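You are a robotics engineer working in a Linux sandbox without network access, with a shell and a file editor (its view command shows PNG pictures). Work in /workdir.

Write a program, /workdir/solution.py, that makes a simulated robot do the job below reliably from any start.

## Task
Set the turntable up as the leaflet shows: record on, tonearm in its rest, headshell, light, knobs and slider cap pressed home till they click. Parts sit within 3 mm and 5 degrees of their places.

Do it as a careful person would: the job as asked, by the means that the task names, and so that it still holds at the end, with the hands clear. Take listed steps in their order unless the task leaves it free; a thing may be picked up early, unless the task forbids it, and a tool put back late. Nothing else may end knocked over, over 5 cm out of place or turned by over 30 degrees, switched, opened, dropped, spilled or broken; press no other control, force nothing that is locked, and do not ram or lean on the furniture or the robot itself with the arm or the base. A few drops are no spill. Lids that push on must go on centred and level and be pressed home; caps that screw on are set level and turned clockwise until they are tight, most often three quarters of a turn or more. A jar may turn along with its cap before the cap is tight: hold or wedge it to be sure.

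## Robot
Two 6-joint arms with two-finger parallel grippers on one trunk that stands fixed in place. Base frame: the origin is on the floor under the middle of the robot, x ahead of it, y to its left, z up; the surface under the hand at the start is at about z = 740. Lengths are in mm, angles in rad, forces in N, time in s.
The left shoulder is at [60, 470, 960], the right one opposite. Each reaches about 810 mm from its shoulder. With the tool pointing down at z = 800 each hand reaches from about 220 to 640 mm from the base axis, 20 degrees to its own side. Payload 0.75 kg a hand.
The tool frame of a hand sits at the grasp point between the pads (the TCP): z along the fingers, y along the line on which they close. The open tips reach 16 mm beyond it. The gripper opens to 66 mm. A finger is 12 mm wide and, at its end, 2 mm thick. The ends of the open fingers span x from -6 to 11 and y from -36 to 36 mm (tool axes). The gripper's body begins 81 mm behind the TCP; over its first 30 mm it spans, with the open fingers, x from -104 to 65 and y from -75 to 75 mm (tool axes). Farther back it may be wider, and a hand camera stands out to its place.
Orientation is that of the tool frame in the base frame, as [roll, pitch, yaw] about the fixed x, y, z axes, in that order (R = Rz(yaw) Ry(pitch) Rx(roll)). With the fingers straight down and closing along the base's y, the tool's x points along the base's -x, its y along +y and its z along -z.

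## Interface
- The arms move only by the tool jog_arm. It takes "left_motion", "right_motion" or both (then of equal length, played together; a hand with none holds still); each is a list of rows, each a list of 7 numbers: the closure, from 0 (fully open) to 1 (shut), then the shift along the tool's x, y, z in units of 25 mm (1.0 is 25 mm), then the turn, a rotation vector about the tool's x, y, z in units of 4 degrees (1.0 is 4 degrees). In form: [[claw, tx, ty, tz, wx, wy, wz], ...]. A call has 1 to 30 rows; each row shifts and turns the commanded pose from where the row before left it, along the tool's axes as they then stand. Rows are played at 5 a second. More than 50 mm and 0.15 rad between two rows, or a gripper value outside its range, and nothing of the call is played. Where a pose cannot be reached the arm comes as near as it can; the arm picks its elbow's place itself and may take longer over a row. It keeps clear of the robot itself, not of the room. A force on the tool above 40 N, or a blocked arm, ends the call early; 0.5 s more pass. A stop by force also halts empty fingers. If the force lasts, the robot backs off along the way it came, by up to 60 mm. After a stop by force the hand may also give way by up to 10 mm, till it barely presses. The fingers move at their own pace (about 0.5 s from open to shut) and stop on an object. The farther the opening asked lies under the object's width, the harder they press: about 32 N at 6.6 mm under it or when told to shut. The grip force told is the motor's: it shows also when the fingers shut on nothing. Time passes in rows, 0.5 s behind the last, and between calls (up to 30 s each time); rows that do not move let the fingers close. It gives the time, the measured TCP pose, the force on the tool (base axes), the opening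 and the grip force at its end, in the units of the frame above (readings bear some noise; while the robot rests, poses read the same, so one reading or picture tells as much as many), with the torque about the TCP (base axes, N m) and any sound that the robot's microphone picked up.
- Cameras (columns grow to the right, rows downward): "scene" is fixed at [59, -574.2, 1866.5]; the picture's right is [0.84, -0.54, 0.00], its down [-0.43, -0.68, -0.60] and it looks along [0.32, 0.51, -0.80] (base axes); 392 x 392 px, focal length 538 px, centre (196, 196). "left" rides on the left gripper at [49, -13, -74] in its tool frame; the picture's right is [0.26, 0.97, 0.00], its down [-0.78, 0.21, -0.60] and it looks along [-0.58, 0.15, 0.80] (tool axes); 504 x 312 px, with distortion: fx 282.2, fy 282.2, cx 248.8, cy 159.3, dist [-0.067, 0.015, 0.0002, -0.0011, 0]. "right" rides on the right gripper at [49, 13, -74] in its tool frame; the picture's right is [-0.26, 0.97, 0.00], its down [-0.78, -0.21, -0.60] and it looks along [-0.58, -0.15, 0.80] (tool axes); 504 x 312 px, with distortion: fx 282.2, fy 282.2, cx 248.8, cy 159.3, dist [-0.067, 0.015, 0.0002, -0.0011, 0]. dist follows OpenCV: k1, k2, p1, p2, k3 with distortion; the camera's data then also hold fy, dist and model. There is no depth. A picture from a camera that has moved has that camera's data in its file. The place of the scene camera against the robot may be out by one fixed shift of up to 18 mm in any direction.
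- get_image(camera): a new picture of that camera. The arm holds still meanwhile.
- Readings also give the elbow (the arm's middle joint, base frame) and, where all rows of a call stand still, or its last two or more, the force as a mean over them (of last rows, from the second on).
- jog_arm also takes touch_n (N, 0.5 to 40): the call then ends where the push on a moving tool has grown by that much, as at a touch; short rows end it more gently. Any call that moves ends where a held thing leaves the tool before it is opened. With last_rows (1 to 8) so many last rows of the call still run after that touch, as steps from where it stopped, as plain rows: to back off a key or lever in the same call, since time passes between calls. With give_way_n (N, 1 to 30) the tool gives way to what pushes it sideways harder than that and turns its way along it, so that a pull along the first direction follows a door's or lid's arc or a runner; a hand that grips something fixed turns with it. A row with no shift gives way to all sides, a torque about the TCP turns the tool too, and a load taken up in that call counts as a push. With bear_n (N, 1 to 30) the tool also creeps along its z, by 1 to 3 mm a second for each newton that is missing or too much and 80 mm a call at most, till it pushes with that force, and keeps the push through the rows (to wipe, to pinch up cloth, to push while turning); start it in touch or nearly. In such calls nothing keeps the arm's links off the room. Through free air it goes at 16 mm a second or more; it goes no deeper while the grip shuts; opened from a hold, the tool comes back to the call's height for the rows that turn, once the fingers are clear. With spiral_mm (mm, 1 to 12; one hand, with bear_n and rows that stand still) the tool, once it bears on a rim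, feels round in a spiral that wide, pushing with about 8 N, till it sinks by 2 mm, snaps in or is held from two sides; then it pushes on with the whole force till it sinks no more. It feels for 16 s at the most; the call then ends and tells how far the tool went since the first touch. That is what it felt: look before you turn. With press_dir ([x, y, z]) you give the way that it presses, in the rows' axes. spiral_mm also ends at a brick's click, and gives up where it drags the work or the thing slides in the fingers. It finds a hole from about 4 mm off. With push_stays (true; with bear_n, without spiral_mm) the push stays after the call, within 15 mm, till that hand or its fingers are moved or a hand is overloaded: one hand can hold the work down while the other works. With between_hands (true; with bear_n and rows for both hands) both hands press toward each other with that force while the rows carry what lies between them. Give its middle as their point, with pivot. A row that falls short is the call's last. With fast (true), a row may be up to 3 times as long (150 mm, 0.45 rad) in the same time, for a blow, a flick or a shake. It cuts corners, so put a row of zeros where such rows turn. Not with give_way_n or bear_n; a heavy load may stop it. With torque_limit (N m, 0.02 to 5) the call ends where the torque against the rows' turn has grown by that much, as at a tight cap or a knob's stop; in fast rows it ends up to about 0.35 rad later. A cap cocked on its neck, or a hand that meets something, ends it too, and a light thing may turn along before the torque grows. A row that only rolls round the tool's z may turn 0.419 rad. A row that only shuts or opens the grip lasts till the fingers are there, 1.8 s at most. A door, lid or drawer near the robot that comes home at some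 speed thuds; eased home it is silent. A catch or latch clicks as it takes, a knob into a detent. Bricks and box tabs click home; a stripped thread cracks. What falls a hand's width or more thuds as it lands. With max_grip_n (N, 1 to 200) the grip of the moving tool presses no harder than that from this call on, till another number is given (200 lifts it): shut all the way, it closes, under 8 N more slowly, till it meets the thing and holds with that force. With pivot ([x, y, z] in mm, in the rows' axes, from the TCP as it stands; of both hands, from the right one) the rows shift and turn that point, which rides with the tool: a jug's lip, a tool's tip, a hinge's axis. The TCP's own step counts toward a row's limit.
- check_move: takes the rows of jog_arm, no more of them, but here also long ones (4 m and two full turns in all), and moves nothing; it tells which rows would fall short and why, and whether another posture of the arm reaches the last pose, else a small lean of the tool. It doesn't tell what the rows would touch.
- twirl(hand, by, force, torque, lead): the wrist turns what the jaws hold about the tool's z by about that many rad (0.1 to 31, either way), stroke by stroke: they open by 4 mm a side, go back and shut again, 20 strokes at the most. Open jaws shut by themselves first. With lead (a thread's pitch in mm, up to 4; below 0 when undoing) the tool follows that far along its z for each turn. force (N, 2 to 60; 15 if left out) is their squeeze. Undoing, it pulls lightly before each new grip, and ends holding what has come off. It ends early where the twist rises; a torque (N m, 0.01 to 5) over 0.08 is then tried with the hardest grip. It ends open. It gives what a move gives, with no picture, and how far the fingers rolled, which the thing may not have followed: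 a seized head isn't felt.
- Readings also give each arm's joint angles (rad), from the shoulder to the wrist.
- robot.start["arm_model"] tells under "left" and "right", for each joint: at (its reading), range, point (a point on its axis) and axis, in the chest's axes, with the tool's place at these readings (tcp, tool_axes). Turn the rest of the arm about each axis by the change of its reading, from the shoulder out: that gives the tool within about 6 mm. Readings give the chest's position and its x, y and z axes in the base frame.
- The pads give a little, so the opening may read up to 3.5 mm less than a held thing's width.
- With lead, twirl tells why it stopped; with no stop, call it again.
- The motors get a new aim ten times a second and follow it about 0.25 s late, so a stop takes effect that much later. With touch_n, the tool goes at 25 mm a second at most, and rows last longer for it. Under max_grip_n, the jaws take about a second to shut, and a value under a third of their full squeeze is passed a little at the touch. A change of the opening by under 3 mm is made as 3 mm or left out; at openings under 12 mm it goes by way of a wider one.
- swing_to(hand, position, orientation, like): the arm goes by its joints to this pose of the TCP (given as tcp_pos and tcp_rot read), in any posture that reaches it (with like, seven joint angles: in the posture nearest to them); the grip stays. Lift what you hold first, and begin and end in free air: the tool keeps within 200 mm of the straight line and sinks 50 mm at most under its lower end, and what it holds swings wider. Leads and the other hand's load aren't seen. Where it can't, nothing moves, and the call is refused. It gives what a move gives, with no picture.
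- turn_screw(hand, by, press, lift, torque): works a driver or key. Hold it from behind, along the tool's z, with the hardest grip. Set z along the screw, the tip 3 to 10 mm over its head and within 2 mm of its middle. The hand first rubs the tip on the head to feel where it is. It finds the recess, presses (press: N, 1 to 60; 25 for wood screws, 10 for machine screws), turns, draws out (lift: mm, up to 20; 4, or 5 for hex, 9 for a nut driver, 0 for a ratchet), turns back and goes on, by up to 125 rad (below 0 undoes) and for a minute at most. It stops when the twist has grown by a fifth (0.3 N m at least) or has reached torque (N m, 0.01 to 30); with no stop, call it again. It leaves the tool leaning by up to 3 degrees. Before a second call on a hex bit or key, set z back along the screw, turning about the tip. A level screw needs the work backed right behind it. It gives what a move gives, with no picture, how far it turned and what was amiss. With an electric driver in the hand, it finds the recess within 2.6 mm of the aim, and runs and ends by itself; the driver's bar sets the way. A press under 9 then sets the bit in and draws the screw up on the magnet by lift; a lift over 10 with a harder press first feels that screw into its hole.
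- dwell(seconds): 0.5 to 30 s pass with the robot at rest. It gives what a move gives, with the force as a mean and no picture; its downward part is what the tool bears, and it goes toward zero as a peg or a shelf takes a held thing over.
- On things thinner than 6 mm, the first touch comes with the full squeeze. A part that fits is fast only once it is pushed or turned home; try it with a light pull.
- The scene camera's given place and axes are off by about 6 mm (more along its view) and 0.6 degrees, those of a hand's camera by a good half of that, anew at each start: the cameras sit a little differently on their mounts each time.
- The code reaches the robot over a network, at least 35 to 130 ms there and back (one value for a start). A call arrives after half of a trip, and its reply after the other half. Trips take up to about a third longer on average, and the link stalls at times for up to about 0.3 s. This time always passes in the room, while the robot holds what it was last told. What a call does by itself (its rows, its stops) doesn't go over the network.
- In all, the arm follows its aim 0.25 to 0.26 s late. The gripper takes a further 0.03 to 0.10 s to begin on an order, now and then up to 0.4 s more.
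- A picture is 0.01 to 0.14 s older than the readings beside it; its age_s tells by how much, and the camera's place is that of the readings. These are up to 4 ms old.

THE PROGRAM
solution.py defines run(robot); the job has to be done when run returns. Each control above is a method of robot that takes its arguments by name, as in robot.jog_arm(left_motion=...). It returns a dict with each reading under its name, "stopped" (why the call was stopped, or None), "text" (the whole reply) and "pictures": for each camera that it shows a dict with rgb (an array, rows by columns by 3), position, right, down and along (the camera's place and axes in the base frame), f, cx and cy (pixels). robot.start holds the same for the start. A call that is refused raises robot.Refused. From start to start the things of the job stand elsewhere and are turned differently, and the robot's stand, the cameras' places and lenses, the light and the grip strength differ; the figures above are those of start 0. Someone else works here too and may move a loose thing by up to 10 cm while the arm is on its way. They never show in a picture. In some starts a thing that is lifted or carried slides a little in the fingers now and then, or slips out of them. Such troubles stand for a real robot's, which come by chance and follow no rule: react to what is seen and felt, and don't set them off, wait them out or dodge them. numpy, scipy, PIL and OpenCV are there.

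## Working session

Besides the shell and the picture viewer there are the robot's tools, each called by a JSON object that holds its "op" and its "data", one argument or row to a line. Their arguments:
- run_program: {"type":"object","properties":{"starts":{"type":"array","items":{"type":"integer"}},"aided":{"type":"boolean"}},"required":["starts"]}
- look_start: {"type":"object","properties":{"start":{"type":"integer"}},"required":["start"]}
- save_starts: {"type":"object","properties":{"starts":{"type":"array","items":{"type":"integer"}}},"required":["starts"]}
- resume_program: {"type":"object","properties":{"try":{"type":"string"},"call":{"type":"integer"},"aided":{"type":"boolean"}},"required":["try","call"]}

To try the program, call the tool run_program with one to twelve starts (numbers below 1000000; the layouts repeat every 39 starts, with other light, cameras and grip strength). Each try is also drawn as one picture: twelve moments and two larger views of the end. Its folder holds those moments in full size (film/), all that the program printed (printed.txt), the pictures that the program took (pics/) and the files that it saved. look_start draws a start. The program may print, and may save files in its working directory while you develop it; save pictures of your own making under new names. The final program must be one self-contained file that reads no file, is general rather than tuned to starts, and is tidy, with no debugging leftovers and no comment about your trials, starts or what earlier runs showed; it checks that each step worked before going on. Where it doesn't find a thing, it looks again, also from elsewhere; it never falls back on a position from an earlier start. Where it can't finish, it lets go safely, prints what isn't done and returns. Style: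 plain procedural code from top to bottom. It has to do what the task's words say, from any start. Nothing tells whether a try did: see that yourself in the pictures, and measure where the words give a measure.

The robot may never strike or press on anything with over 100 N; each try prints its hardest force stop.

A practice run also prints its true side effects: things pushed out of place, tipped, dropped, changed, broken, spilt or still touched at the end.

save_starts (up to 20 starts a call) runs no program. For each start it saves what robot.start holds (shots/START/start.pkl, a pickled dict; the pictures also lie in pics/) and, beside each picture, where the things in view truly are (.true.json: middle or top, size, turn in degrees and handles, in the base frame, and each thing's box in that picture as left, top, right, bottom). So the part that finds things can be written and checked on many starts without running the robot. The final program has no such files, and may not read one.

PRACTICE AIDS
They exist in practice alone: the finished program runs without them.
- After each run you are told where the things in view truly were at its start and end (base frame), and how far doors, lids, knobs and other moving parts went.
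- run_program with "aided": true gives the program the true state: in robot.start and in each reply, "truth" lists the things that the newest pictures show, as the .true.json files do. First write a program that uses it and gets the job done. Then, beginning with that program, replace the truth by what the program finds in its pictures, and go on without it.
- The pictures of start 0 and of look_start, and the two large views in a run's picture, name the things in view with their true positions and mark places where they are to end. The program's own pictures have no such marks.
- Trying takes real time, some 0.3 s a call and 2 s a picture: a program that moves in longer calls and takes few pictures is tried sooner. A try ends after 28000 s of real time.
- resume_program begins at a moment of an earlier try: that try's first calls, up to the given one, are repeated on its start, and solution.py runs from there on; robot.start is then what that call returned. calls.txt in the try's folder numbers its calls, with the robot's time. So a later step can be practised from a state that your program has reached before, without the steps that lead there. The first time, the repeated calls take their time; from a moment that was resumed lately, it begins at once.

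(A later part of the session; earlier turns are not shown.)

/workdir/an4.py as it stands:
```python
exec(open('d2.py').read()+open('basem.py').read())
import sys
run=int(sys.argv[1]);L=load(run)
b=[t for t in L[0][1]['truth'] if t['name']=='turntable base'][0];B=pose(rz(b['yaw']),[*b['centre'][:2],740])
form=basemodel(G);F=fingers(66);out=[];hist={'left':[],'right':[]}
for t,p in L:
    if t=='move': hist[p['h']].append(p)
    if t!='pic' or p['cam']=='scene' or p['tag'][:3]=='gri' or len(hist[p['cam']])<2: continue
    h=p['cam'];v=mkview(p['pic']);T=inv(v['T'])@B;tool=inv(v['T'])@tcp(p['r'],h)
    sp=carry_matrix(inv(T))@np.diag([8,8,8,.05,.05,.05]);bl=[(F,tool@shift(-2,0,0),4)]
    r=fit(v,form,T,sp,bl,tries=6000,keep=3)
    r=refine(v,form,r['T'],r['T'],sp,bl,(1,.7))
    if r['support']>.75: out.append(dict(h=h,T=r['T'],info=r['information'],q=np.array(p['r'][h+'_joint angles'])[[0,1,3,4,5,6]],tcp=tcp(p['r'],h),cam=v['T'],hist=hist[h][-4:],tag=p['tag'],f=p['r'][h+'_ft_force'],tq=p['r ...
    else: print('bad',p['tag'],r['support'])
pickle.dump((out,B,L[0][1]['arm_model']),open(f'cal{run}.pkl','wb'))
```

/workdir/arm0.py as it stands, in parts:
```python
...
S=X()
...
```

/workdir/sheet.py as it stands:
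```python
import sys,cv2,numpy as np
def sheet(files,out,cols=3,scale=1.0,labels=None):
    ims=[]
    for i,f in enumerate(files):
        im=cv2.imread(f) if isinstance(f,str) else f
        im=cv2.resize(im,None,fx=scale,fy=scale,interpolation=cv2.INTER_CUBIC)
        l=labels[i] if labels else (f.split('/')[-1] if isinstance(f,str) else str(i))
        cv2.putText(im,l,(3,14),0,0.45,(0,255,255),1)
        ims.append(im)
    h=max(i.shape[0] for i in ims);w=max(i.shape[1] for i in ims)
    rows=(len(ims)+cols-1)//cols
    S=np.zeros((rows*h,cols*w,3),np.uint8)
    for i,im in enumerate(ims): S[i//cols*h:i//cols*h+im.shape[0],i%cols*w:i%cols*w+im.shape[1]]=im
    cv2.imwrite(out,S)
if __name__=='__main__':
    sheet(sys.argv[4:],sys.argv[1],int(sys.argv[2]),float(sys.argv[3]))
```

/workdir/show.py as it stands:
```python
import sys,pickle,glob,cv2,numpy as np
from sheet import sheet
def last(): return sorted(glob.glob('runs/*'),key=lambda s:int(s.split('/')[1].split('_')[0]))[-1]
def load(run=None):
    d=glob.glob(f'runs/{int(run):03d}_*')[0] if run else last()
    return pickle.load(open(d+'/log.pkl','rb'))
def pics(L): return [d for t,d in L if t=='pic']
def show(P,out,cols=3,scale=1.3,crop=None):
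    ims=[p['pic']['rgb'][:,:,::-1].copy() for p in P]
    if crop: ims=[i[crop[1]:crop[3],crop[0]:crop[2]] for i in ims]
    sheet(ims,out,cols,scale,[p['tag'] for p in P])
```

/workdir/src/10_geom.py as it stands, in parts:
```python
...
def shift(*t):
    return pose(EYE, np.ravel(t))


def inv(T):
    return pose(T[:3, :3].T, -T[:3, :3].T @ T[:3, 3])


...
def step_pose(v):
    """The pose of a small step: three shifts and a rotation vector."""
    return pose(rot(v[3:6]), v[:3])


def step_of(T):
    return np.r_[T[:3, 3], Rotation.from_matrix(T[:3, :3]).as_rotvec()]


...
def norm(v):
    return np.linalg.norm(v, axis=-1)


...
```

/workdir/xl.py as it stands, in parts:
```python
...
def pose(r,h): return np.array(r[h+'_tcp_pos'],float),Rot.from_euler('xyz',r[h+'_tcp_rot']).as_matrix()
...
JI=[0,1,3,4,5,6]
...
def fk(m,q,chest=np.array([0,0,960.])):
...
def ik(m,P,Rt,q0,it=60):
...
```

```bash
cd /workdir; ls runs; for r in 9 10 11; do python3 an4.py $r; done; python3 -c "
from show import *
np.set_printoptions(precision=1,suppress=True,linewidth=200)
L=load(9)
D=[d for t,d in L if t=='move' and d['kind']=='hyst']
for d in D[:15]: print(1000*(d['qc']-D[0]['qc']),1000*(d['q']-D[0]['qc']),1000*(d['q']-d['qc']),d['f'])
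show([p for p in pics(L) if p['tag']=='grip'],'v/a.png',5,0.8)
"
```

```text
002_start1
004_start2
005_start27
006_start27
007_start27
008_start34
009_start13
009_start19
009_start23
[0. 0. 0. 0. 0. 0.] [-6.1 16.4  5.1 -7.3  1.5 -2.6] [-6.1 16.4  5.1 -7.3  1.5 -2.6] [-1.2, -1.5, 0.9]
[ 6. -6. -6.  6.  6.  6.] [ 0.9 16.4  5.1 -0.3  3.5  4.4] [-5.1 22.4 11.1 -6.3 -2.5 -1.6] [1.0, 0.1, -2.3]
[ 12. -12. -12.  12.  12.  12.] [ 4.9 14.4  1.1  9.7 12.5  7.4] [-7.1 26.4 13.1 -2.3  0.5 -4.6] [0.8, -1.0, -3.1]
[ 18. -18. -18.  18.  18.  18.] [11.9 13.4 -3.9  9.7 19.5 20.4] [-6.1 31.4 14.1 -8.3  1.5  2.4] [0.7, 0.2, -4.5]
[ 24. -24. -24.  24.  24.  24.] [18.9  6.4 -5.9 15.7 20.5 25.4] [-5.1 30.5 18.1 -8.3 -3.5  1.4] [1.9, 0.1, -4.4]
[ 30. -30. -30.  30.  30.  30.] [ 25.9   2.4 -14.9  22.7  29.5  32.4] [-4.1 32.5 15.1 -7.3 -0.5  2.4] [1.7, 0.8, -4.4]
[ 24. -24. -24.  24.  24.  24.] [ 25.9   0.4 -14.9  23.7  22.5  28.4] [ 1.9 24.4  9.1 -0.3 -1.6  4.4] [3.7, 2.9, -1.0]
[ 18. -18. -18.  18.  18.  18.] [ 23.9   0.4 -14.9  13.7  22.5  21.4] [ 5.9 18.4  3.1 -4.3  4.4  3.4] [1.4, 1.5, -0.1]
[ 12. -12. -12.  12.  12.  12.] [21.9  0.4 -7.9  8.7  8.5 20.4] [ 9.9 12.4  4.1 -3.3 -3.6  8.4] [1.2, 2.0, 0.9]
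[ 6. -6. -6.  6.  6.  6.] [12.9  2.4 -3.9  2.7  7.5  9.4] [ 6.9  8.4  2.1 -3.3  1.4  3.4] [-0.2, -0.3, 3.5]
[ 0.  0. -0. -0.  0.  0.] [ 4.9  7.4  1.1 -0.3  3.5  2.4] [ 4.9  7.4  1.1 -0.3  3.4  2.4] [0.6, 0.9, 2.7]
[-6.  6.  6. -6. -6. -6.] [-0.1 13.4  8.1 -5.3 -5.5 -7.6] [ 5.9  7.4  2.1  0.7  0.4 -1.6] [-0.8, -0.7, 1.1]
[-12.  12.  12. -12. -12. -12.] [ -6.1  20.4  17.1  -9.3  -8.5 -11.6] [5.9 8.4 5.1 2.7 3.4 0.4] [0.1, 0.4, 2.4]
[-18.  18.  18. -18. -18. -18.] [-13.1  25.4  22.1 -19.3 -12.5 -18.6] [ 4.9  7.4  4.1 -1.3  5.4 -0.6] [-2.0, -0.9, 2.1]
[-6.   6.1  5.9 -6.1 -6.  -5.9] [-11.1  27.4  17.1 -16.3   0.5  -0.6] [ -5.1  21.3  11.2 -10.3   6.5   5.3] [-2.3, -3.3, -2.0]Traceback (most recent call last):
  File "/workdir/an4.py", line 3, in <module>
    run=int(sys.argv[1]);L=load(run)
                           ~~~~^^^^^
  File "/workdir/show.py", line 5, in load
    d=glob.glob(f'runs/{int(run):03d}_*')[0] if run else last()
      ~~~~~~~~~~~~~~~~~~~~~~~~~~~~~~~~~~~^^^
IndexError: list index out of range
Traceback (most recent call last):
  File "/workdir/an4.py", line 3, in <module>
    run=int(sys.argv[1]);L=load(run)
                           ~~~~^^^^^
  File "/workdir/show.py", line 5, in load
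    d=glob.glob(f'runs/{int(run):03d}_*')[0] if run else last()
      ~~~~~~~~~~~~~~~~~~~~~~~~~~~~~~~~~~~^^^
IndexError: list index out of range
```

View /workdir/v/a.png

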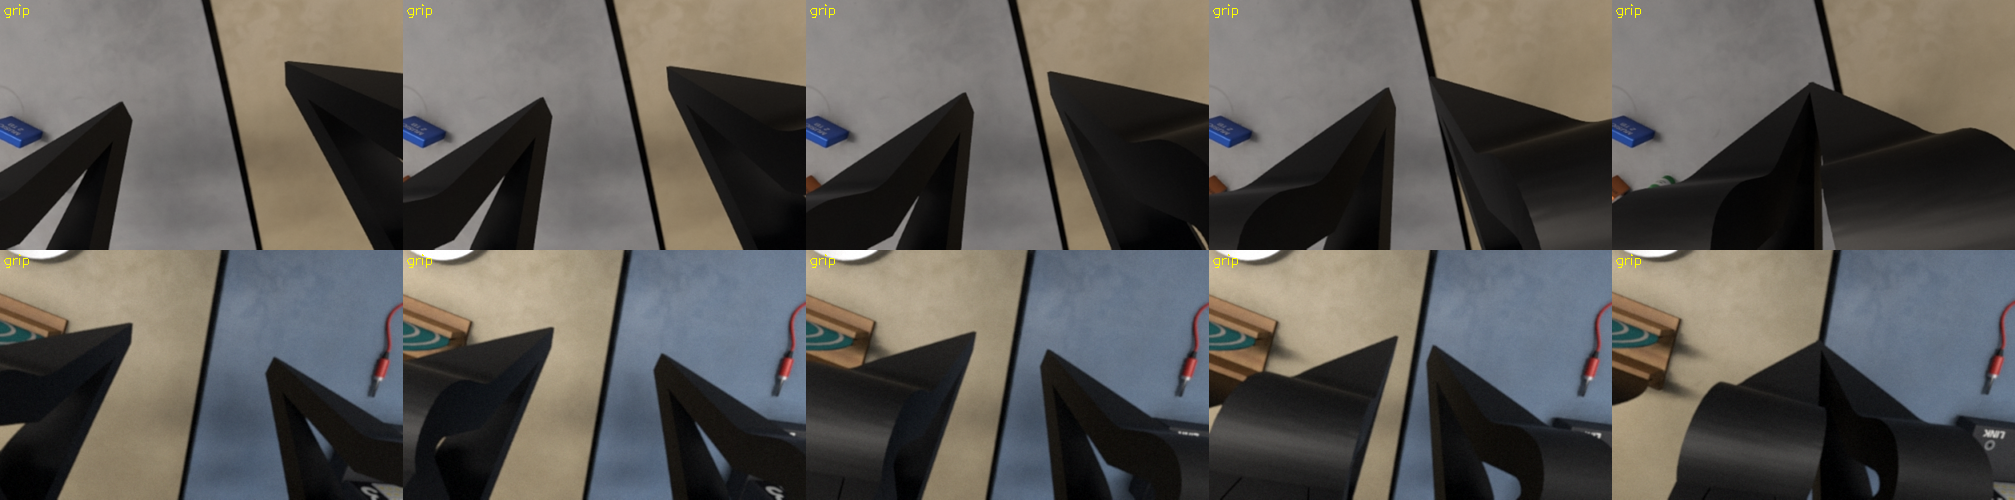

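```bash
cd /workdir; python3 - <<'E'
s=open('show.py').read()
s=s.replace("""    d=glob.glob(f'runs/{int(run):03d}_*')[0] if run else last()
""","""    d=rundir(run)
""").replace("def load","""def rundir(run):
    if not run: return last()
    a=str(run).split('_')
    return glob.glob(f'runs/{int(a[0]):03d}_start'+(a[1] if len(a)>1 else '*'))[0]
def load""")
open('show.py','w').write(s)
E
sed -i 's/run=int(sys.argv\[1\])/run=sys.argv[1]/' an4.py; sed -i "s/    h=p\['cam'\];v=mkview/    b=[t for t in p['truth'] if t['name']=='turntable base'];B=pose(rz(b[0]['yaw']),[*b[0]['centre'][:2],740]) if b else B\n    h=p['cam'];v=mkview/; s/dict(h=h,T=/dict(B=B,h=h,T=/" an4.py; for r in 9_13 9_19 9_23; do python3 an4.py $r & done; wait
cat > an6.py <<'E'
exec(open('d2.py').read())
import sys
from xl import fk,ik,JI
from scipy.optimize import least_squares
np.set_printoptions(precision=1)
def grav(m,q):
    p,R,ax,pt=fk(m,q); g=np.array([0,0,-1.])
    def tq(c,upto): return np.array([ax[j]@np.cross(c-pt[j],g) if j<=upto else 0 for j in range(6)])/1000
    return 9.81*(0.8*tq(pt[1]+.68*(pt[2]-pt[1]),1)+.32*tq((pt[2]+pt[3])/2,2)+.41*tq((pt[3]+pt[4])/2,3)+.115*tq(pt[5]-25*R[:,2],4)+.25*tq(pt[5],5)+.6*tq(p-85*R[:,2]-24*R[:,0],5))
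def run(name,terms):
    out,B,M=pickle.load(open(f'cal{name}.pkl','rb'))
    for h in ('right','left'):
        D=[d for d in out if d['h']==h];D=[d for d in D if np.allclose(d['B'],D[-1]['B'])]
        for d in D:
            d['q'],_=ik(M[h],d['tcp'][:3,3],d['tcp'][:3,:3],d['q'])
            d['g']=grav(M[h],d['q']);d['dir']=np.tanh((d['hist'][-1]['q']-d['hist'][-2]['q'])/.01)
            w,U=np.linalg.eigh(np.linalg.inv(np.linalg.inv(d['info']+1e-6*np.eye(6))+np.diag([.1,.1,.1,3e-4,3e-4,3e-4])**2));d['W']=(U*np.sqrt(w)).T
        def pred(x,d):
            q=d['q']+x[:6]+x[6:12]*d['g']+x[12:18]*d['dir']+x[18:24]*np.tanh(d['g']/.1)+x[39:45]*np.sin(d['q'])+x[45:51]*np.cos(d['q'])
            p,R,_,_=fk(M[h],q);S=shift(60,470 if h=='left' else -470,960)
            return inv(S@step_pose(x[33:39])@inv(S)@pose(R,p)@inv(d['tcp'])@d['cam']@step_pose(x[24:30]))@d['B']@step_pose([x[30],x[31],0,0,0,x[32]])
        t=lambda k,v:v if k in terms else 1e-7
        sig=np.r_[[.05]*6,[t('g',.01)]*6,[t('d',.01)]*6,[t('s',.01)]*6,[3]*3,[.006]*3,.4,.4,.005,[t('m',3)]*3,[t('m',.01)]*3,[t('e',.01)]*12]
        def res(z): return np.r_[np.concatenate([d['W']@step_of(inv(d['T'])@pred(z*sig,d)) for d in D]),z]
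        s=least_squares(res,np.zeros(len(sig)),loss='soft_l1',f_scale=2,max_nfev=15);x=s.x*sig
        E=np.array([step_of((inv(d['cam'])@d['tcp']).__class__(0) if 0 else inv(inv(d['T'])@inv(d['cam'])@d['tcp'])@inv(pred(x,d))@inv(d['cam'])@d['tcp']) for d in D])
        print(name,h,terms,len(D),'cost',round(s.cost/len(D),1),'med err mm',np.median(norm(E[:,:3])).round(2),'deg',np.degrees(np.median(norm(E[:,3:]))).round(2))
        if len(sys.argv)>2: print('   off',1e3*x[:6],'g',1e3*x[6:12],'dir',1e3*x[12:18],'sgn',1e3*x[18:24],'\n   cam',x[24:27],1e3*x[27:30],'mount',x[33:36],1e3*x[36:39],'ecc',1e3*x[39:51])
for name in ('9_13','9_19','9_23'):
    for terms in sys.argv[1].split(','): run(name,terms)
E
python3 an6.py o,g,gd,gs; python3 an6.py gdsme v
```

```text
9_13 right o 38 cost 2.8 med err mm 0.39 deg 0.14
9_13 left o 38 cost 6.7 med err mm 0.65 deg 0.19
9_13 right g 38 cost 2.4 med err mm 0.38 deg 0.11
9_13 left g 38 cost 18.1 med err mm 1.65 deg 0.51
9_13 right gd 38 cost 2.1 med err mm 0.37 deg 0.11
9_13 left gd 38 cost 5.4 med err mm 0.62 deg 0.19
9_13 right gs 38 cost 2.3 med err mm 0.38 deg 0.11
9_13 left gs 38 cost 5.7 med err mm 0.63 deg 0.19
9_19 right o 21 cost 23.0 med err mm 1.58 deg 0.44
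9_19 left o 38 cost 5.7 med err mm 0.65 deg 0.18
9_19 right g 21 cost 15.3 med err mm 1.04 deg 0.34
9_19 left g 38 cost 10.0 med err mm 1.23 deg 0.28
9_19 right gd 21 cost 16.1 med err mm 1.24 deg 0.44
9_19 left gd 38 cost 9.6 med err mm 1.24 deg 0.27
9_19 right gs 21 cost 13.0 med err mm 0.95 deg 0.31
9_19 left gs 38 cost 14.5 med err mm 1.67 deg 0.45
9_23 right o 38 cost 1.7 med err mm 0.29 deg 0.08
9_23 left o 38 cost 17.0 med err mm 1.23 deg 0.34
9_23 right g 38 cost 1.5 med err mm 0.31 deg 0.07
9_23 left g 38 cost 17.2 med err mm 1.61 deg 0.4
9_23 right gd 38 cost 1.5 med err mm 0.28 deg 0.07
9_23 left gd 38 cost 5.6 med err mm 0.8 deg 0.19
9_23 right gs 38 cost 1.5 med err mm 0.31 deg 0.07
9_23 left gs 38 cost 14.8 med err mm 1.45 deg 0.35
9_13 right gdsme 38 cost 1.5 med err mm 0.31 deg 0.07
   off [-15.3  -2.7   8.1  35.5  24.7 -19.8] g [ 0.   0.3 -2.1  1.3  0.9 -0.3] dir [-0.1 -0.2 -0.   0.1  0.1  0.1] sgn [-0.  -0.1  0.3 -0.4 -0.1  0.2] 
   cam [-0.2 -3.2 -2.2] [-1.3  4.   2.8] mount [ 3.2 -0.1  1.2] [ 0.4  1.7 -0.6] ecc [ 0.3 -3.7  1.8  1.2  0.8  0.1  0.5 -2.2  1.3  0.5  0.3 -0.1]
9_13 left gdsme 38 cost 2.9 med err mm 0.34 deg 0.09
   off [  9.4   0.1 -11.6 -19.1 -48.6  53.1] g [-0.   1.1  1.2  3.  -1.2 -0.3] dir [ 0.   0.  -0.1  0.4  0.2 -0. ] sgn [ 0.   0.  -0.5 -0.2 -0.3 -0.8] 
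   cam [ 2.1 -1.3 -2. ] [-2.3 -1.3 -3.9] mount [-9.   1.7  2.2] [ 1.6 -3.  -0.4] ecc [ 0.9 -1.6 -1.5  1.1 -1.6  0.1  2.7  3.2 -4.   3.1 -3.3  0.1]
9_19 right gdsme 21 cost 10.6 med err mm 1.11 deg 0.27
   off [ 29.7 -20.9   9.5 -49.8 -81.1  52.8] g [ 0.   1.1  1.3 -1.   2.8  0.3] dir [ 0.   0.8  0.7 -0.1  1.  -0.5] sgn [ 0.  -0.8  0.4  3.2 -1.6  2.8] 
   cam [ 2.7 -3.3 -0.8] [2.6 0.5 0.6] mount [-6.5 -0.6 -1.4] [-7.  -5.   1.2] ecc [ 5.1  0.8  2.2  3.2 -5.   0.6 -2.3  0.2  4.5 -0.8  1.4  1.2]
9_19 left gdsme 38 cost 3.7 med err mm 0.54 deg 0.17
   off [ 19.1   9.1  -0.4 -68.6  15.5   6.2] g [ 0.  -0.  -0.6 -1.6 -1.4  0.1] dir [ 0.1 -0.1  0.1  0.2  0.2  0.1] sgn [ 0.   0.4 -0.  -0.2  0.4  1. ] 
   cam [-3.6  1.8 -0.2] [ 0.6 -2.4 -1. ] mount [ 2.2 -2.3  2. ] [ 0.8 -2.  -0.8] ecc [-0.4 -0.3 -1.  -0.7  1.  -0.1  2.  -0.2 -2.8 -2.  -0.8 -0.5]
9_23 right gdsme 38 cost 1.3 med err mm 0.24 deg 0.06
   off [-4.4  1.7 -6.5 10.5  7.7 -5.8] g [-0.  -0.4  0.4 -1.8 -1.4 -0.2] dir [-0.1  0.1  0.  -0.  -0.1  0.1] sgn [-0.   0.1 -0.3  0.1  0.1  0.2] 
   cam [-2.3 -2.7  8.7] [-6.4  1.1  1.2] mount [-0.7 -0.8  0.6] [-0.8  1.4 -0.2] ecc [-1.1  2.7  0.8 -0.  -0.4  0.1 -0.4 -0.6 -0.1 -0.3 -0.3  0.1]
9_23 left gdsme 38 cost 2.1 med err mm 0.34 deg 0.1
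   off [ -8.5  -7.4   5.2 -10.3  37.4 -79.8] g [ 0.   0.2  0.6 -0.5 -2.5 -0.4] dir [-0.2  0.   0.1  0.1  0.1 -0.1] sgn [-0.  -0.3  0.2 -0.3  0.3  0.1] 
   cam [-1.3 -3.1 -4.4] [ 2.  -1.4  0. ] mount [ 8.4 -1.6  1.4] [ 2.3 -3.4  0.3] ecc [ 7.7  3.8 -2.   0.  -0.7  0.1  7.8  5.2 -1.6  0.7 -0.   0.4]
```

```bash
cd /workdir && ls && wc -l *.py src/*.py && cat head.py src/10_geom.py src/20_shapes.py src/30_fit.py
```

```text
an1.py
an2.py
an3.py
an4.py
an5.py
an6.py
arm0.py
ba.py
basem.py
cal8.pkl
cal9.pkl
cal9_13.pkl
cal9_19.pkl
cal9_23.pkl
d2.py
dev.py
e1.py
explib.py
g8.pkl
g8_3.pkl
g8_4.pkl
g8_5.pkl
g8_6.pkl
head.py
kin.py
pics
poses8.pkl
runs
sheet.py
shots
show.py
solution.py
src
start0
summ.py
v
xl.py
   23 an1.py
   13 an2.py
    9 an3.py
   16 an4.py
   10 an5.py
   30 an6.py
   54 arm0.py
   34 ba.py
   22 basem.py
   19 d2.py
   48 dev.py
   35 e1.py
   20 explib.py
    9 head.py
   24 kin.py
   16 sheet.py
   15 show.py
  133 solution.py
   10 summ.py
   44 xl.py
   82 src/10_geom.py
   90 src/20_shapes.py
  164 src/30_fit.py
  920 total
from itertools import product
import cv2
import numpy as np
from scipy.spatial import ConvexHull
from scipy.spatial.transform import Rotation
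EYE=np.eye(3)
COLOURS=["any","dark","light","steel","red","yellow","blue","green","gold","orange","teal","wood"]
TINTS=np.array([[0,0,0,1],[0,0,-.6,.2],[0,0,.6,.2],[-.3,-1,0,.55],[1,0,0,.1],[0,1,0,.1],[-.3,-1,0,.1],[-1,0,0,.1],[.3,1,0,.15],[1,.4,0,.1],[-1,-.5,0,.1],[1,.6,0,.3]],np.float32)
EDGE_NOISE=1.5
# ---------------------------------------------------------------- poses

def rot(vector):
    return cv2.Rodrigues(np.asarray(vector, float))[0]


def rx(degrees):
    return rot([np.radians(degrees), 0, 0])


def ry(degrees):
    return rot([0, np.radians(degrees), 0])


def rz(degrees):
    return rot([0, 0, np.radians(degrees)])


def pose(R=EYE, t=(0, 0, 0)):
    T = np.eye(4)
    T[:3, :3], T[:3, 3] = R, t
    return T


def shift(*t):
    return pose(EYE, np.ravel(t))


def inv(T):
    return pose(T[:3, :3].T, -T[:3, :3].T @ T[:3, 3])


def apply(T, X):
    return np.asarray(X, float) @ T[:3, :3].T + T[:3, 3]


def step_pose(v):
    """The pose of a small step: three shifts and a rotation vector."""
    return pose(rot(v[3:6]), v[:3])


def step_of(T):
    return np.r_[T[:3, 3], Rotation.from_matrix(T[:3, :3]).as_rotvec()]


def moved(T, t):
    """T shifted by t in the outer frame."""
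    return shift(t) @ T


def squared_up(R):
    u, _, v = np.linalg.svd(R)
    return u @ v


def unit(v):
    v = np.asarray(v, float)
    return v / (np.linalg.norm(v, axis=-1, keepdims=True) + 1e-12)


def norm(v):
    return np.linalg.norm(v, axis=-1)


def angle_between(A, B):
    return np.degrees(norm(step_of(inv(A) @ B)[3:]))


def heading(v):
    return np.degrees(np.arctan2(v[1], v[0]))


def wrap(degrees):
    return (degrees + 180) % 360 - 180


def carry_matrix(T):
    """Turns a small step in T's own frame into the same step in the outer frame."""
    R, t = T[:3, :3], T[:3, 3]
    return np.block([[R, np.cross(t, R.T).T], [np.zeros((3, 3)), R]])


# ---------------------------------------------------------------- shapes
# A shape is a list of convex solids and printed lines. Each is cut into short edges that carry
# the normals of the faces beside them, a point on their inner side and the colour found there.

def cut_edges(a, b, na, nb, inner, colour, weight, printed):
    count = np.ceil(norm(b - a) / np.clip(norm(b - a) / 40, 1.5, 6)).astype(int)
    i = np.repeat(np.arange(len(a)), count)
    along = ((np.arange(len(i)) - np.repeat(np.cumsum(count) - count, count) + 0.5) / count[i])[:, None]
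    return dict(mid=a[i] + along * (b - a)[i], run=((b - a) / count[:, None])[i], na=na[i], nb=nb[i],
                inner=np.broadcast_to(inner, a.shape)[i], colour=np.full(len(i), COLOURS.index(colour)),
                weight=np.full(len(i), float(weight)), printed=np.full(len(i), printed))


def solid(points, colour, weight=1.0):
    points = np.asarray(points, float)
    hull = ConvexHull(points)
    face, corner = np.nonzero(hull.neighbors > np.arange(len(hull.simplices))[:, None])
    na, nb = hull.equations[face, :3], hull.equations[hull.neighbors[face, corner], :3]
    bent = (na * nb).sum(1) < 0.99999
    a, b = (points[hull.simplices[face, (corner + k) % 3]][bent] for k in (1, 2))
    middle = points.mean(0)
    return dict(edges=cut_edges(a, b, na[bent], nb[bent], middle, colour, weight, False), points=points,
                planes=np.unique(hull.equations.round(5), axis=0), middle=middle,
                radius=norm(points - middle).max())


def circle_points(r, z):
    a = np.linspace(0, 2 * np.pi, int(np.clip(4 * r, 24, 120)), endpoint=False)
    return np.c_[r * np.cos(a), r * np.sin(a), np.full(len(a), float(z))]


def turned(profile, colour, T=np.eye(4), weight=1.0):
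    """A solid of revolution about z, from (radius, height) pairs."""
    widest = max(r for r, _ in profile)
    ring = circle_points(widest, 0) / widest
    return solid(apply(T, np.vstack([ring * r + [0, 0, z] for r, z in profile])), colour, weight)


def rod(r, z0, z1, colour, T=np.eye(4), ends=(0, 0), weight=1.0):
    """A cylinder about z, with chamfers of the given sizes at its two ends."""
    profile = {(r - ends[0], z0), (r, z0 + ends[0]), (r, z1 - ends[1]), (r - ends[1], z1)}
    return turned(sorted(profile), colour, T, weight)


def block(low, high, colour, fillet=0.0, weight=1.0):
    low, high = np.array(low, float), np.array(high, float)
    signs = np.array(list(product((-1, 1), repeat=3)))
    ball = unit([v for v in product(range(3), repeat=3) if max(v) == 2]) if fillet else np.zeros((1, 3))
    points = (low + high) / 2 + signs[:, None] * ((high - low) / 2 - fillet + fillet * ball)
    return solid(points.reshape(-1, 3), colour, weight)


def printed_lines(a, b, inner, facing, colour, weight=1.0):
    a, b = np.array(a, float), np.array(b, float)
    facing = np.broadcast_to(np.array(facing, float), a.shape)
    return dict(edges=cut_edges(a, b, facing, facing, inner, colour, weight, True))


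def printed_circle(r, z, colour, T=np.eye(4), hole=False, facing=1, weight=1.0):
    """A circle on a face across z; the colour lies inside it, or outside if it is a hole."""
    ring = circle_points(r, z)
    inner = apply(T, ring * [1.5, 1.5, 1] if hole else ring * [0.5, 0.5, 1])
    return printed_lines(apply(T, ring), apply(T, np.roll(ring, 1, 0)), inner, facing * T[:3, 2], colour, weight)


def shape(pieces):
    edges = {key: np.concatenate([p["edges"][key] for p in pieces]) for key in pieces[0]["edges"]}
    edges["piece"] = np.concatenate([np.full(len(p["edges"]["mid"]), i) for i, p in enumerate(pieces)])
    return dict(edges=edges, solids=[p for p in pieces if "planes" in p])


def hidden(X, eye, solids, margin):
    """Which points are cut off from the eye by the solids, grown by the margin."""
    out = np.zeros(len(X), bool)
    ray = X - eye
    square = (ray * ray).sum(1)
    for s in solids:
        to = s["middle"] - eye
        near = norm(np.clip(ray @ to / square, 0, 1)[:, None] * ray - to) < s["radius"] + 2 * max(margin, 0)
        near = np.flatnonzero(near & ~out)
        if len(near):
            slope = ray[near] @ s["planes"][:, :3].T
            height = s["planes"][:, :3] @ eye + s["planes"][:, 3] - margin
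            t = -height / np.where(np.abs(slope) < 1e-9, 1e-9, slope)
            enter = np.where(slope <= -1e-9, t, 0).max(1)
            leave = np.where(slope > -1e-9, t, 1).min(1)
            out[near] = np.maximum(enter, 0) < np.minimum(leave, 1)
    return out


# ---------------------------------------------------------------- fitting shapes to pictures

def project(view, X):
    z = np.maximum(X[..., 2], 1e-3)
    x, y = X[..., 0] / z, X[..., 1] / z
    k1, k2, p1, p2, _ = view["dist"]
    r2 = np.minimum(x * x + y * y, 4)
    s = 1 + r2 * (k1 + r2 * k2)
    return np.stack([view["f"] * (x * s + 2 * p1 * x * y + p2 * (r2 + 2 * x * x)) + view["cx"],
                     view["fy"] * (y * s + p1 * (r2 + 2 * y * y) + 2 * p2 * x * y) + view["cy"]], -1)


def rays(view, pixels):
    K = np.array([[view["f"], 0, view["cx"]], [0, view["fy"], view["cy"]], [0, 0, 1]])
    xy = cv2.undistortPoints(np.asarray(pixels, float).reshape(-1, 1, 2), K, view["dist"]).reshape(-1, 2)
    return np.c_[xy, np.ones(len(xy))]


def in_picture(view, pixels, border=2):
    h, w = view["rgb"].shape[:2]
    return ((pixels >= border) & (pixels <= [w - 1 - border, h - 1 - border])).all(-1)


def pick_pixels(image, pixels, way=cv2.INTER_LINEAR):
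    maps = pixels.astype(np.float32).reshape(-1, pixels.shape[-2], 2)
    out = cv2.remap(image, maps, None, way, borderMode=cv2.BORDER_REPLICATE)
    return out.reshape(pixels.shape[:-1] + image.shape[2:])


def outline(view, form, T, blockers=(), most=700):
    """Samples of the visible outline of a shape whose pose in the camera's frame is T."""
    e = form["edges"]
    eye = inv(T)[:3, 3]
    sight = eye - e["mid"]
    a, b = (e["na"] * sight).sum(1), (e["nb"] * sight).sum(1)
    i = np.flatnonzero(np.where(e["printed"], a > 0.12 * norm(sight), a * b < 0) & (e["weight"] > 0))
    Y = apply(T, e["mid"][i])
    at = project(view, Y)
    keep = (Y[:, 2] > 15) & in_picture(view, at, 3)
    i, Y, at = i[keep], Y[keep], at[keep]
    run = project(view, Y + e["run"][i] @ T[:3, :3].T) - at
    length = norm(run)
    gap = max(2.0, length.sum() / most)
    keep = np.diff(np.floor(np.cumsum(length) / gap), prepend=0) > 0
    keep[keep] = ~hidden(e["mid"][i[keep]], eye, form["solids"], -0.25)
    for other, T_other, margin in blockers:
        back = inv(T_other)
        keep[keep] = ~hidden(apply(back, Y[keep]), back[:3, 3], other["solids"], margin)
    i, Y, at, run = i[keep], Y[keep], at[keep], run[keep]
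    normal = unit(run[:, ::-1] * [1, -1])
    inward = project(view, Y + 0.2 * unit(e["inner"][i] - e["mid"][i]) @ T[:3, :3].T) - at
    normal *= np.where((inward * normal).sum(1) > 0, -1, 1)[:, None]
    return dict(X=e["mid"][i], at=at, normal=normal, colour=e["colour"][i], piece=e["piece"][i],
                weight=e["weight"][i])


def tint(rgb):
    """Redness, yellowness and the logarithm of brightness."""
    r, g, b = np.moveaxis(np.maximum(rgb, 0), -1, 0)
    level = (r + g + b) / 3 + 25
    return np.stack([(r - g) / level, ((r + g) / 2 - b) / level, np.log(level - 15)], -1)


def edge_score(change, level, tint_change, colour):
    """How much a change of colour, from inside to outside, looks like the edge of that colour."""
    size = norm(change)
    hint = TINTS[colour]
    gate = np.clip(hint[..., 3] - 6 * (tint_change * hint[..., :3]).sum(-1), 0.03, 1)
    return gate * size / (size + 0.2 * level + 10)


def edge_candidates(view, line, reach):
    """Offsets and scores of the edges that lie across each sample of an outline."""
    s = np.arange(-reach - 1.5, reach + 1.51, 0.5)
    along = line["normal"][:, None, ::-1] * [1, -1]
    at = line["at"][:, None] + s[:, None] * line["normal"][:, None]
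    profile = sum(pick_pixels(view["image"], at + k * along, cv2.INTER_CUBIC) for k in (-1, 0, 1)) / 3
    change = (profile[:, 3:-1] + profile[:, 4:] - profile[:, 1:-3] - profile[:, :-4]) * 0.6
    tints = tint(profile)
    score = edge_score(change, norm(profile[:, 2:-2]), tints[:, 4:] - tints[:, :-4], line["colour"][:, None])
    size = norm(change)
    before, here, after = size[:, :-2], size[:, 1:-1], size[:, 2:]
    peak = (here >= before) & (here > after)
    offset = s[3:-3] + 0.25 * (before - after) / np.minimum(before - 2 * here + after, -1e-6) * peak
    return offset, score[:, 1:-1] * peak


def pixel_motion(view, T, X):
    """How the pictures of points move with a small step of their shape."""
    at = project(view, apply(T, X))
    ways = [np.broadcast_to(a, X.shape) for a in EYE] + [np.cross(a, X) for a in EYE]
    return np.stack([(project(view, apply(T, X + 1e-3 * way)) - at) * 1e3 for way in ways], -1)


def search(view, form, T, spread, blockers=(), tries=2500, keep=1):
    """The best poses near T, drawn at random with the given spread and narrowed down."""
    line = outline(view, form, T, blockers, most=160)
    if len(line["X"]) < 12:
        return [T]
    if "slopes" not in view:
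        soft = cv2.GaussianBlur(view["image"], (0, 0), 1.1)
        both = np.dstack([soft, tint(soft)])
        view["slopes"] = 3 * np.gradient(both, axis=1), 3 * np.gradient(both, axis=0), norm(soft)
    dx, dy, level = view["slopes"]
    motion = pixel_motion(view, T, line["X"]) @ spread
    nx, ny = line["normal"].T[:, None, :, None].astype(np.float32)

    def rate(z):
        at = np.rint(line["at"] + np.einsum("nij,kj->kni", motion, z)).astype(int)
        seen = in_picture(view, at)
        u, v = np.moveaxis(at * seen[..., None], -1, 0)
        change = dx[v, u] * nx + dy[v, u] * ny
        score = edge_score(change[..., :3], level[v, u], change[..., 3:], line["colour"])
        return np.where(seen, score, 0.1) @ line["weight"] / line["weight"].sum() - 0.004 * (z * z).sum(1)

    rng = np.random.default_rng(0)
    z = rng.normal(size=(tries, spread.shape[1]))
    score = np.concatenate([rate(part) for part in np.array_split(z, tries // 400 + 1)])
    best = np.argsort(-score)[:12]
    z, score = z[best], score[best]
    for size in (0.4, 0.25, 0.15, 0.1, 0.05):
        trial = z[:, None] + size * rng.normal(size=(len(z), 30, z.shape[1]))
        trial[:, 0] = z
        rating = rate(trial.reshape(-1, z.shape[1])).reshape(len(z), -1)
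        z, score = trial[np.arange(len(z)), rating.argmax(1)], rating.max(1)
    found = []
    for k in np.argsort(-score):
        if all(norm(motion @ (z[k] - other)).mean() > 3 for other in found):
            found.append(z[k])
    return [T @ step_pose(spread @ x) for x in found[:keep]]


def refine(view, form, T, prior, spread, blockers=(), widths=(2.5, 1.2, 0.7)):
    """Draws the shape's outline onto the picture's edges. Steps from the prior pose are spread @ z."""
    z = np.linalg.lstsq(spread, step_of(inv(prior) @ T), rcond=None)[0]
    result = dict(T=T, support=0.0, count=0, evidence=0.0, information=np.zeros((6, 6)))
    for width in widths:
        T = prior @ step_pose(spread @ z)
        line = outline(view, form, T, blockers)
        if len(line["X"]) < 10:
            return dict(result, support=0.0, evidence=0.0)
        offset, score = edge_candidates(view, line, np.ceil(2.5 * width))
        J = np.einsum("ni,nij->nj", line["normal"], pixel_motion(view, T, line["X"]))
        A, z0, rows = J @ spread, z, np.arange(len(J))
        for w in (width, width, 0.8 * width, 0.7 * width, 0.7 * width):
            miss = offset - (A @ (z - z0))[:, None]
            likely = score ** 2 * np.exp(-0.5 * (miss / w) ** 2)
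            best = likely.argmax(1)
            weight = line["weight"] * likely[rows, best] / (likely[rows, best] + 0.06) / (EDGE_NOISE * max(w, 0.6)) ** 2
            z = z + np.linalg.solve((A.T * weight) @ A + np.eye(len(z)), (A.T * weight) @ miss[rows, best] - z)
        hit = (score * (np.abs(offset - (A @ (z - z0))[:, None]) < 1.0)).max(1)
        good = np.clip((hit - 0.1) / 0.2, 0, 1)
        result = dict(T=prior @ step_pose(spread @ z), support=good @ line["weight"] / line["weight"].sum(),
                      count=len(J), evidence=(good - 0.4) @ line["weight"], information=(J.T * weight) @ J,
                      line=line, good=good, miss=miss[rows, best], surprise=norm(z))
    return result


def fit(view, form, T, spread, blockers=(), tries=2500, keep=2):
    """The pose of a shape in the camera's frame, from a guess T that is known to within the spread."""
    starts = search(view, form, T, spread, blockers, tries, keep)
    return max((refine(view, form, start, T, spread, blockers) for start in starts), key=lambda r: r["evidence"])
```

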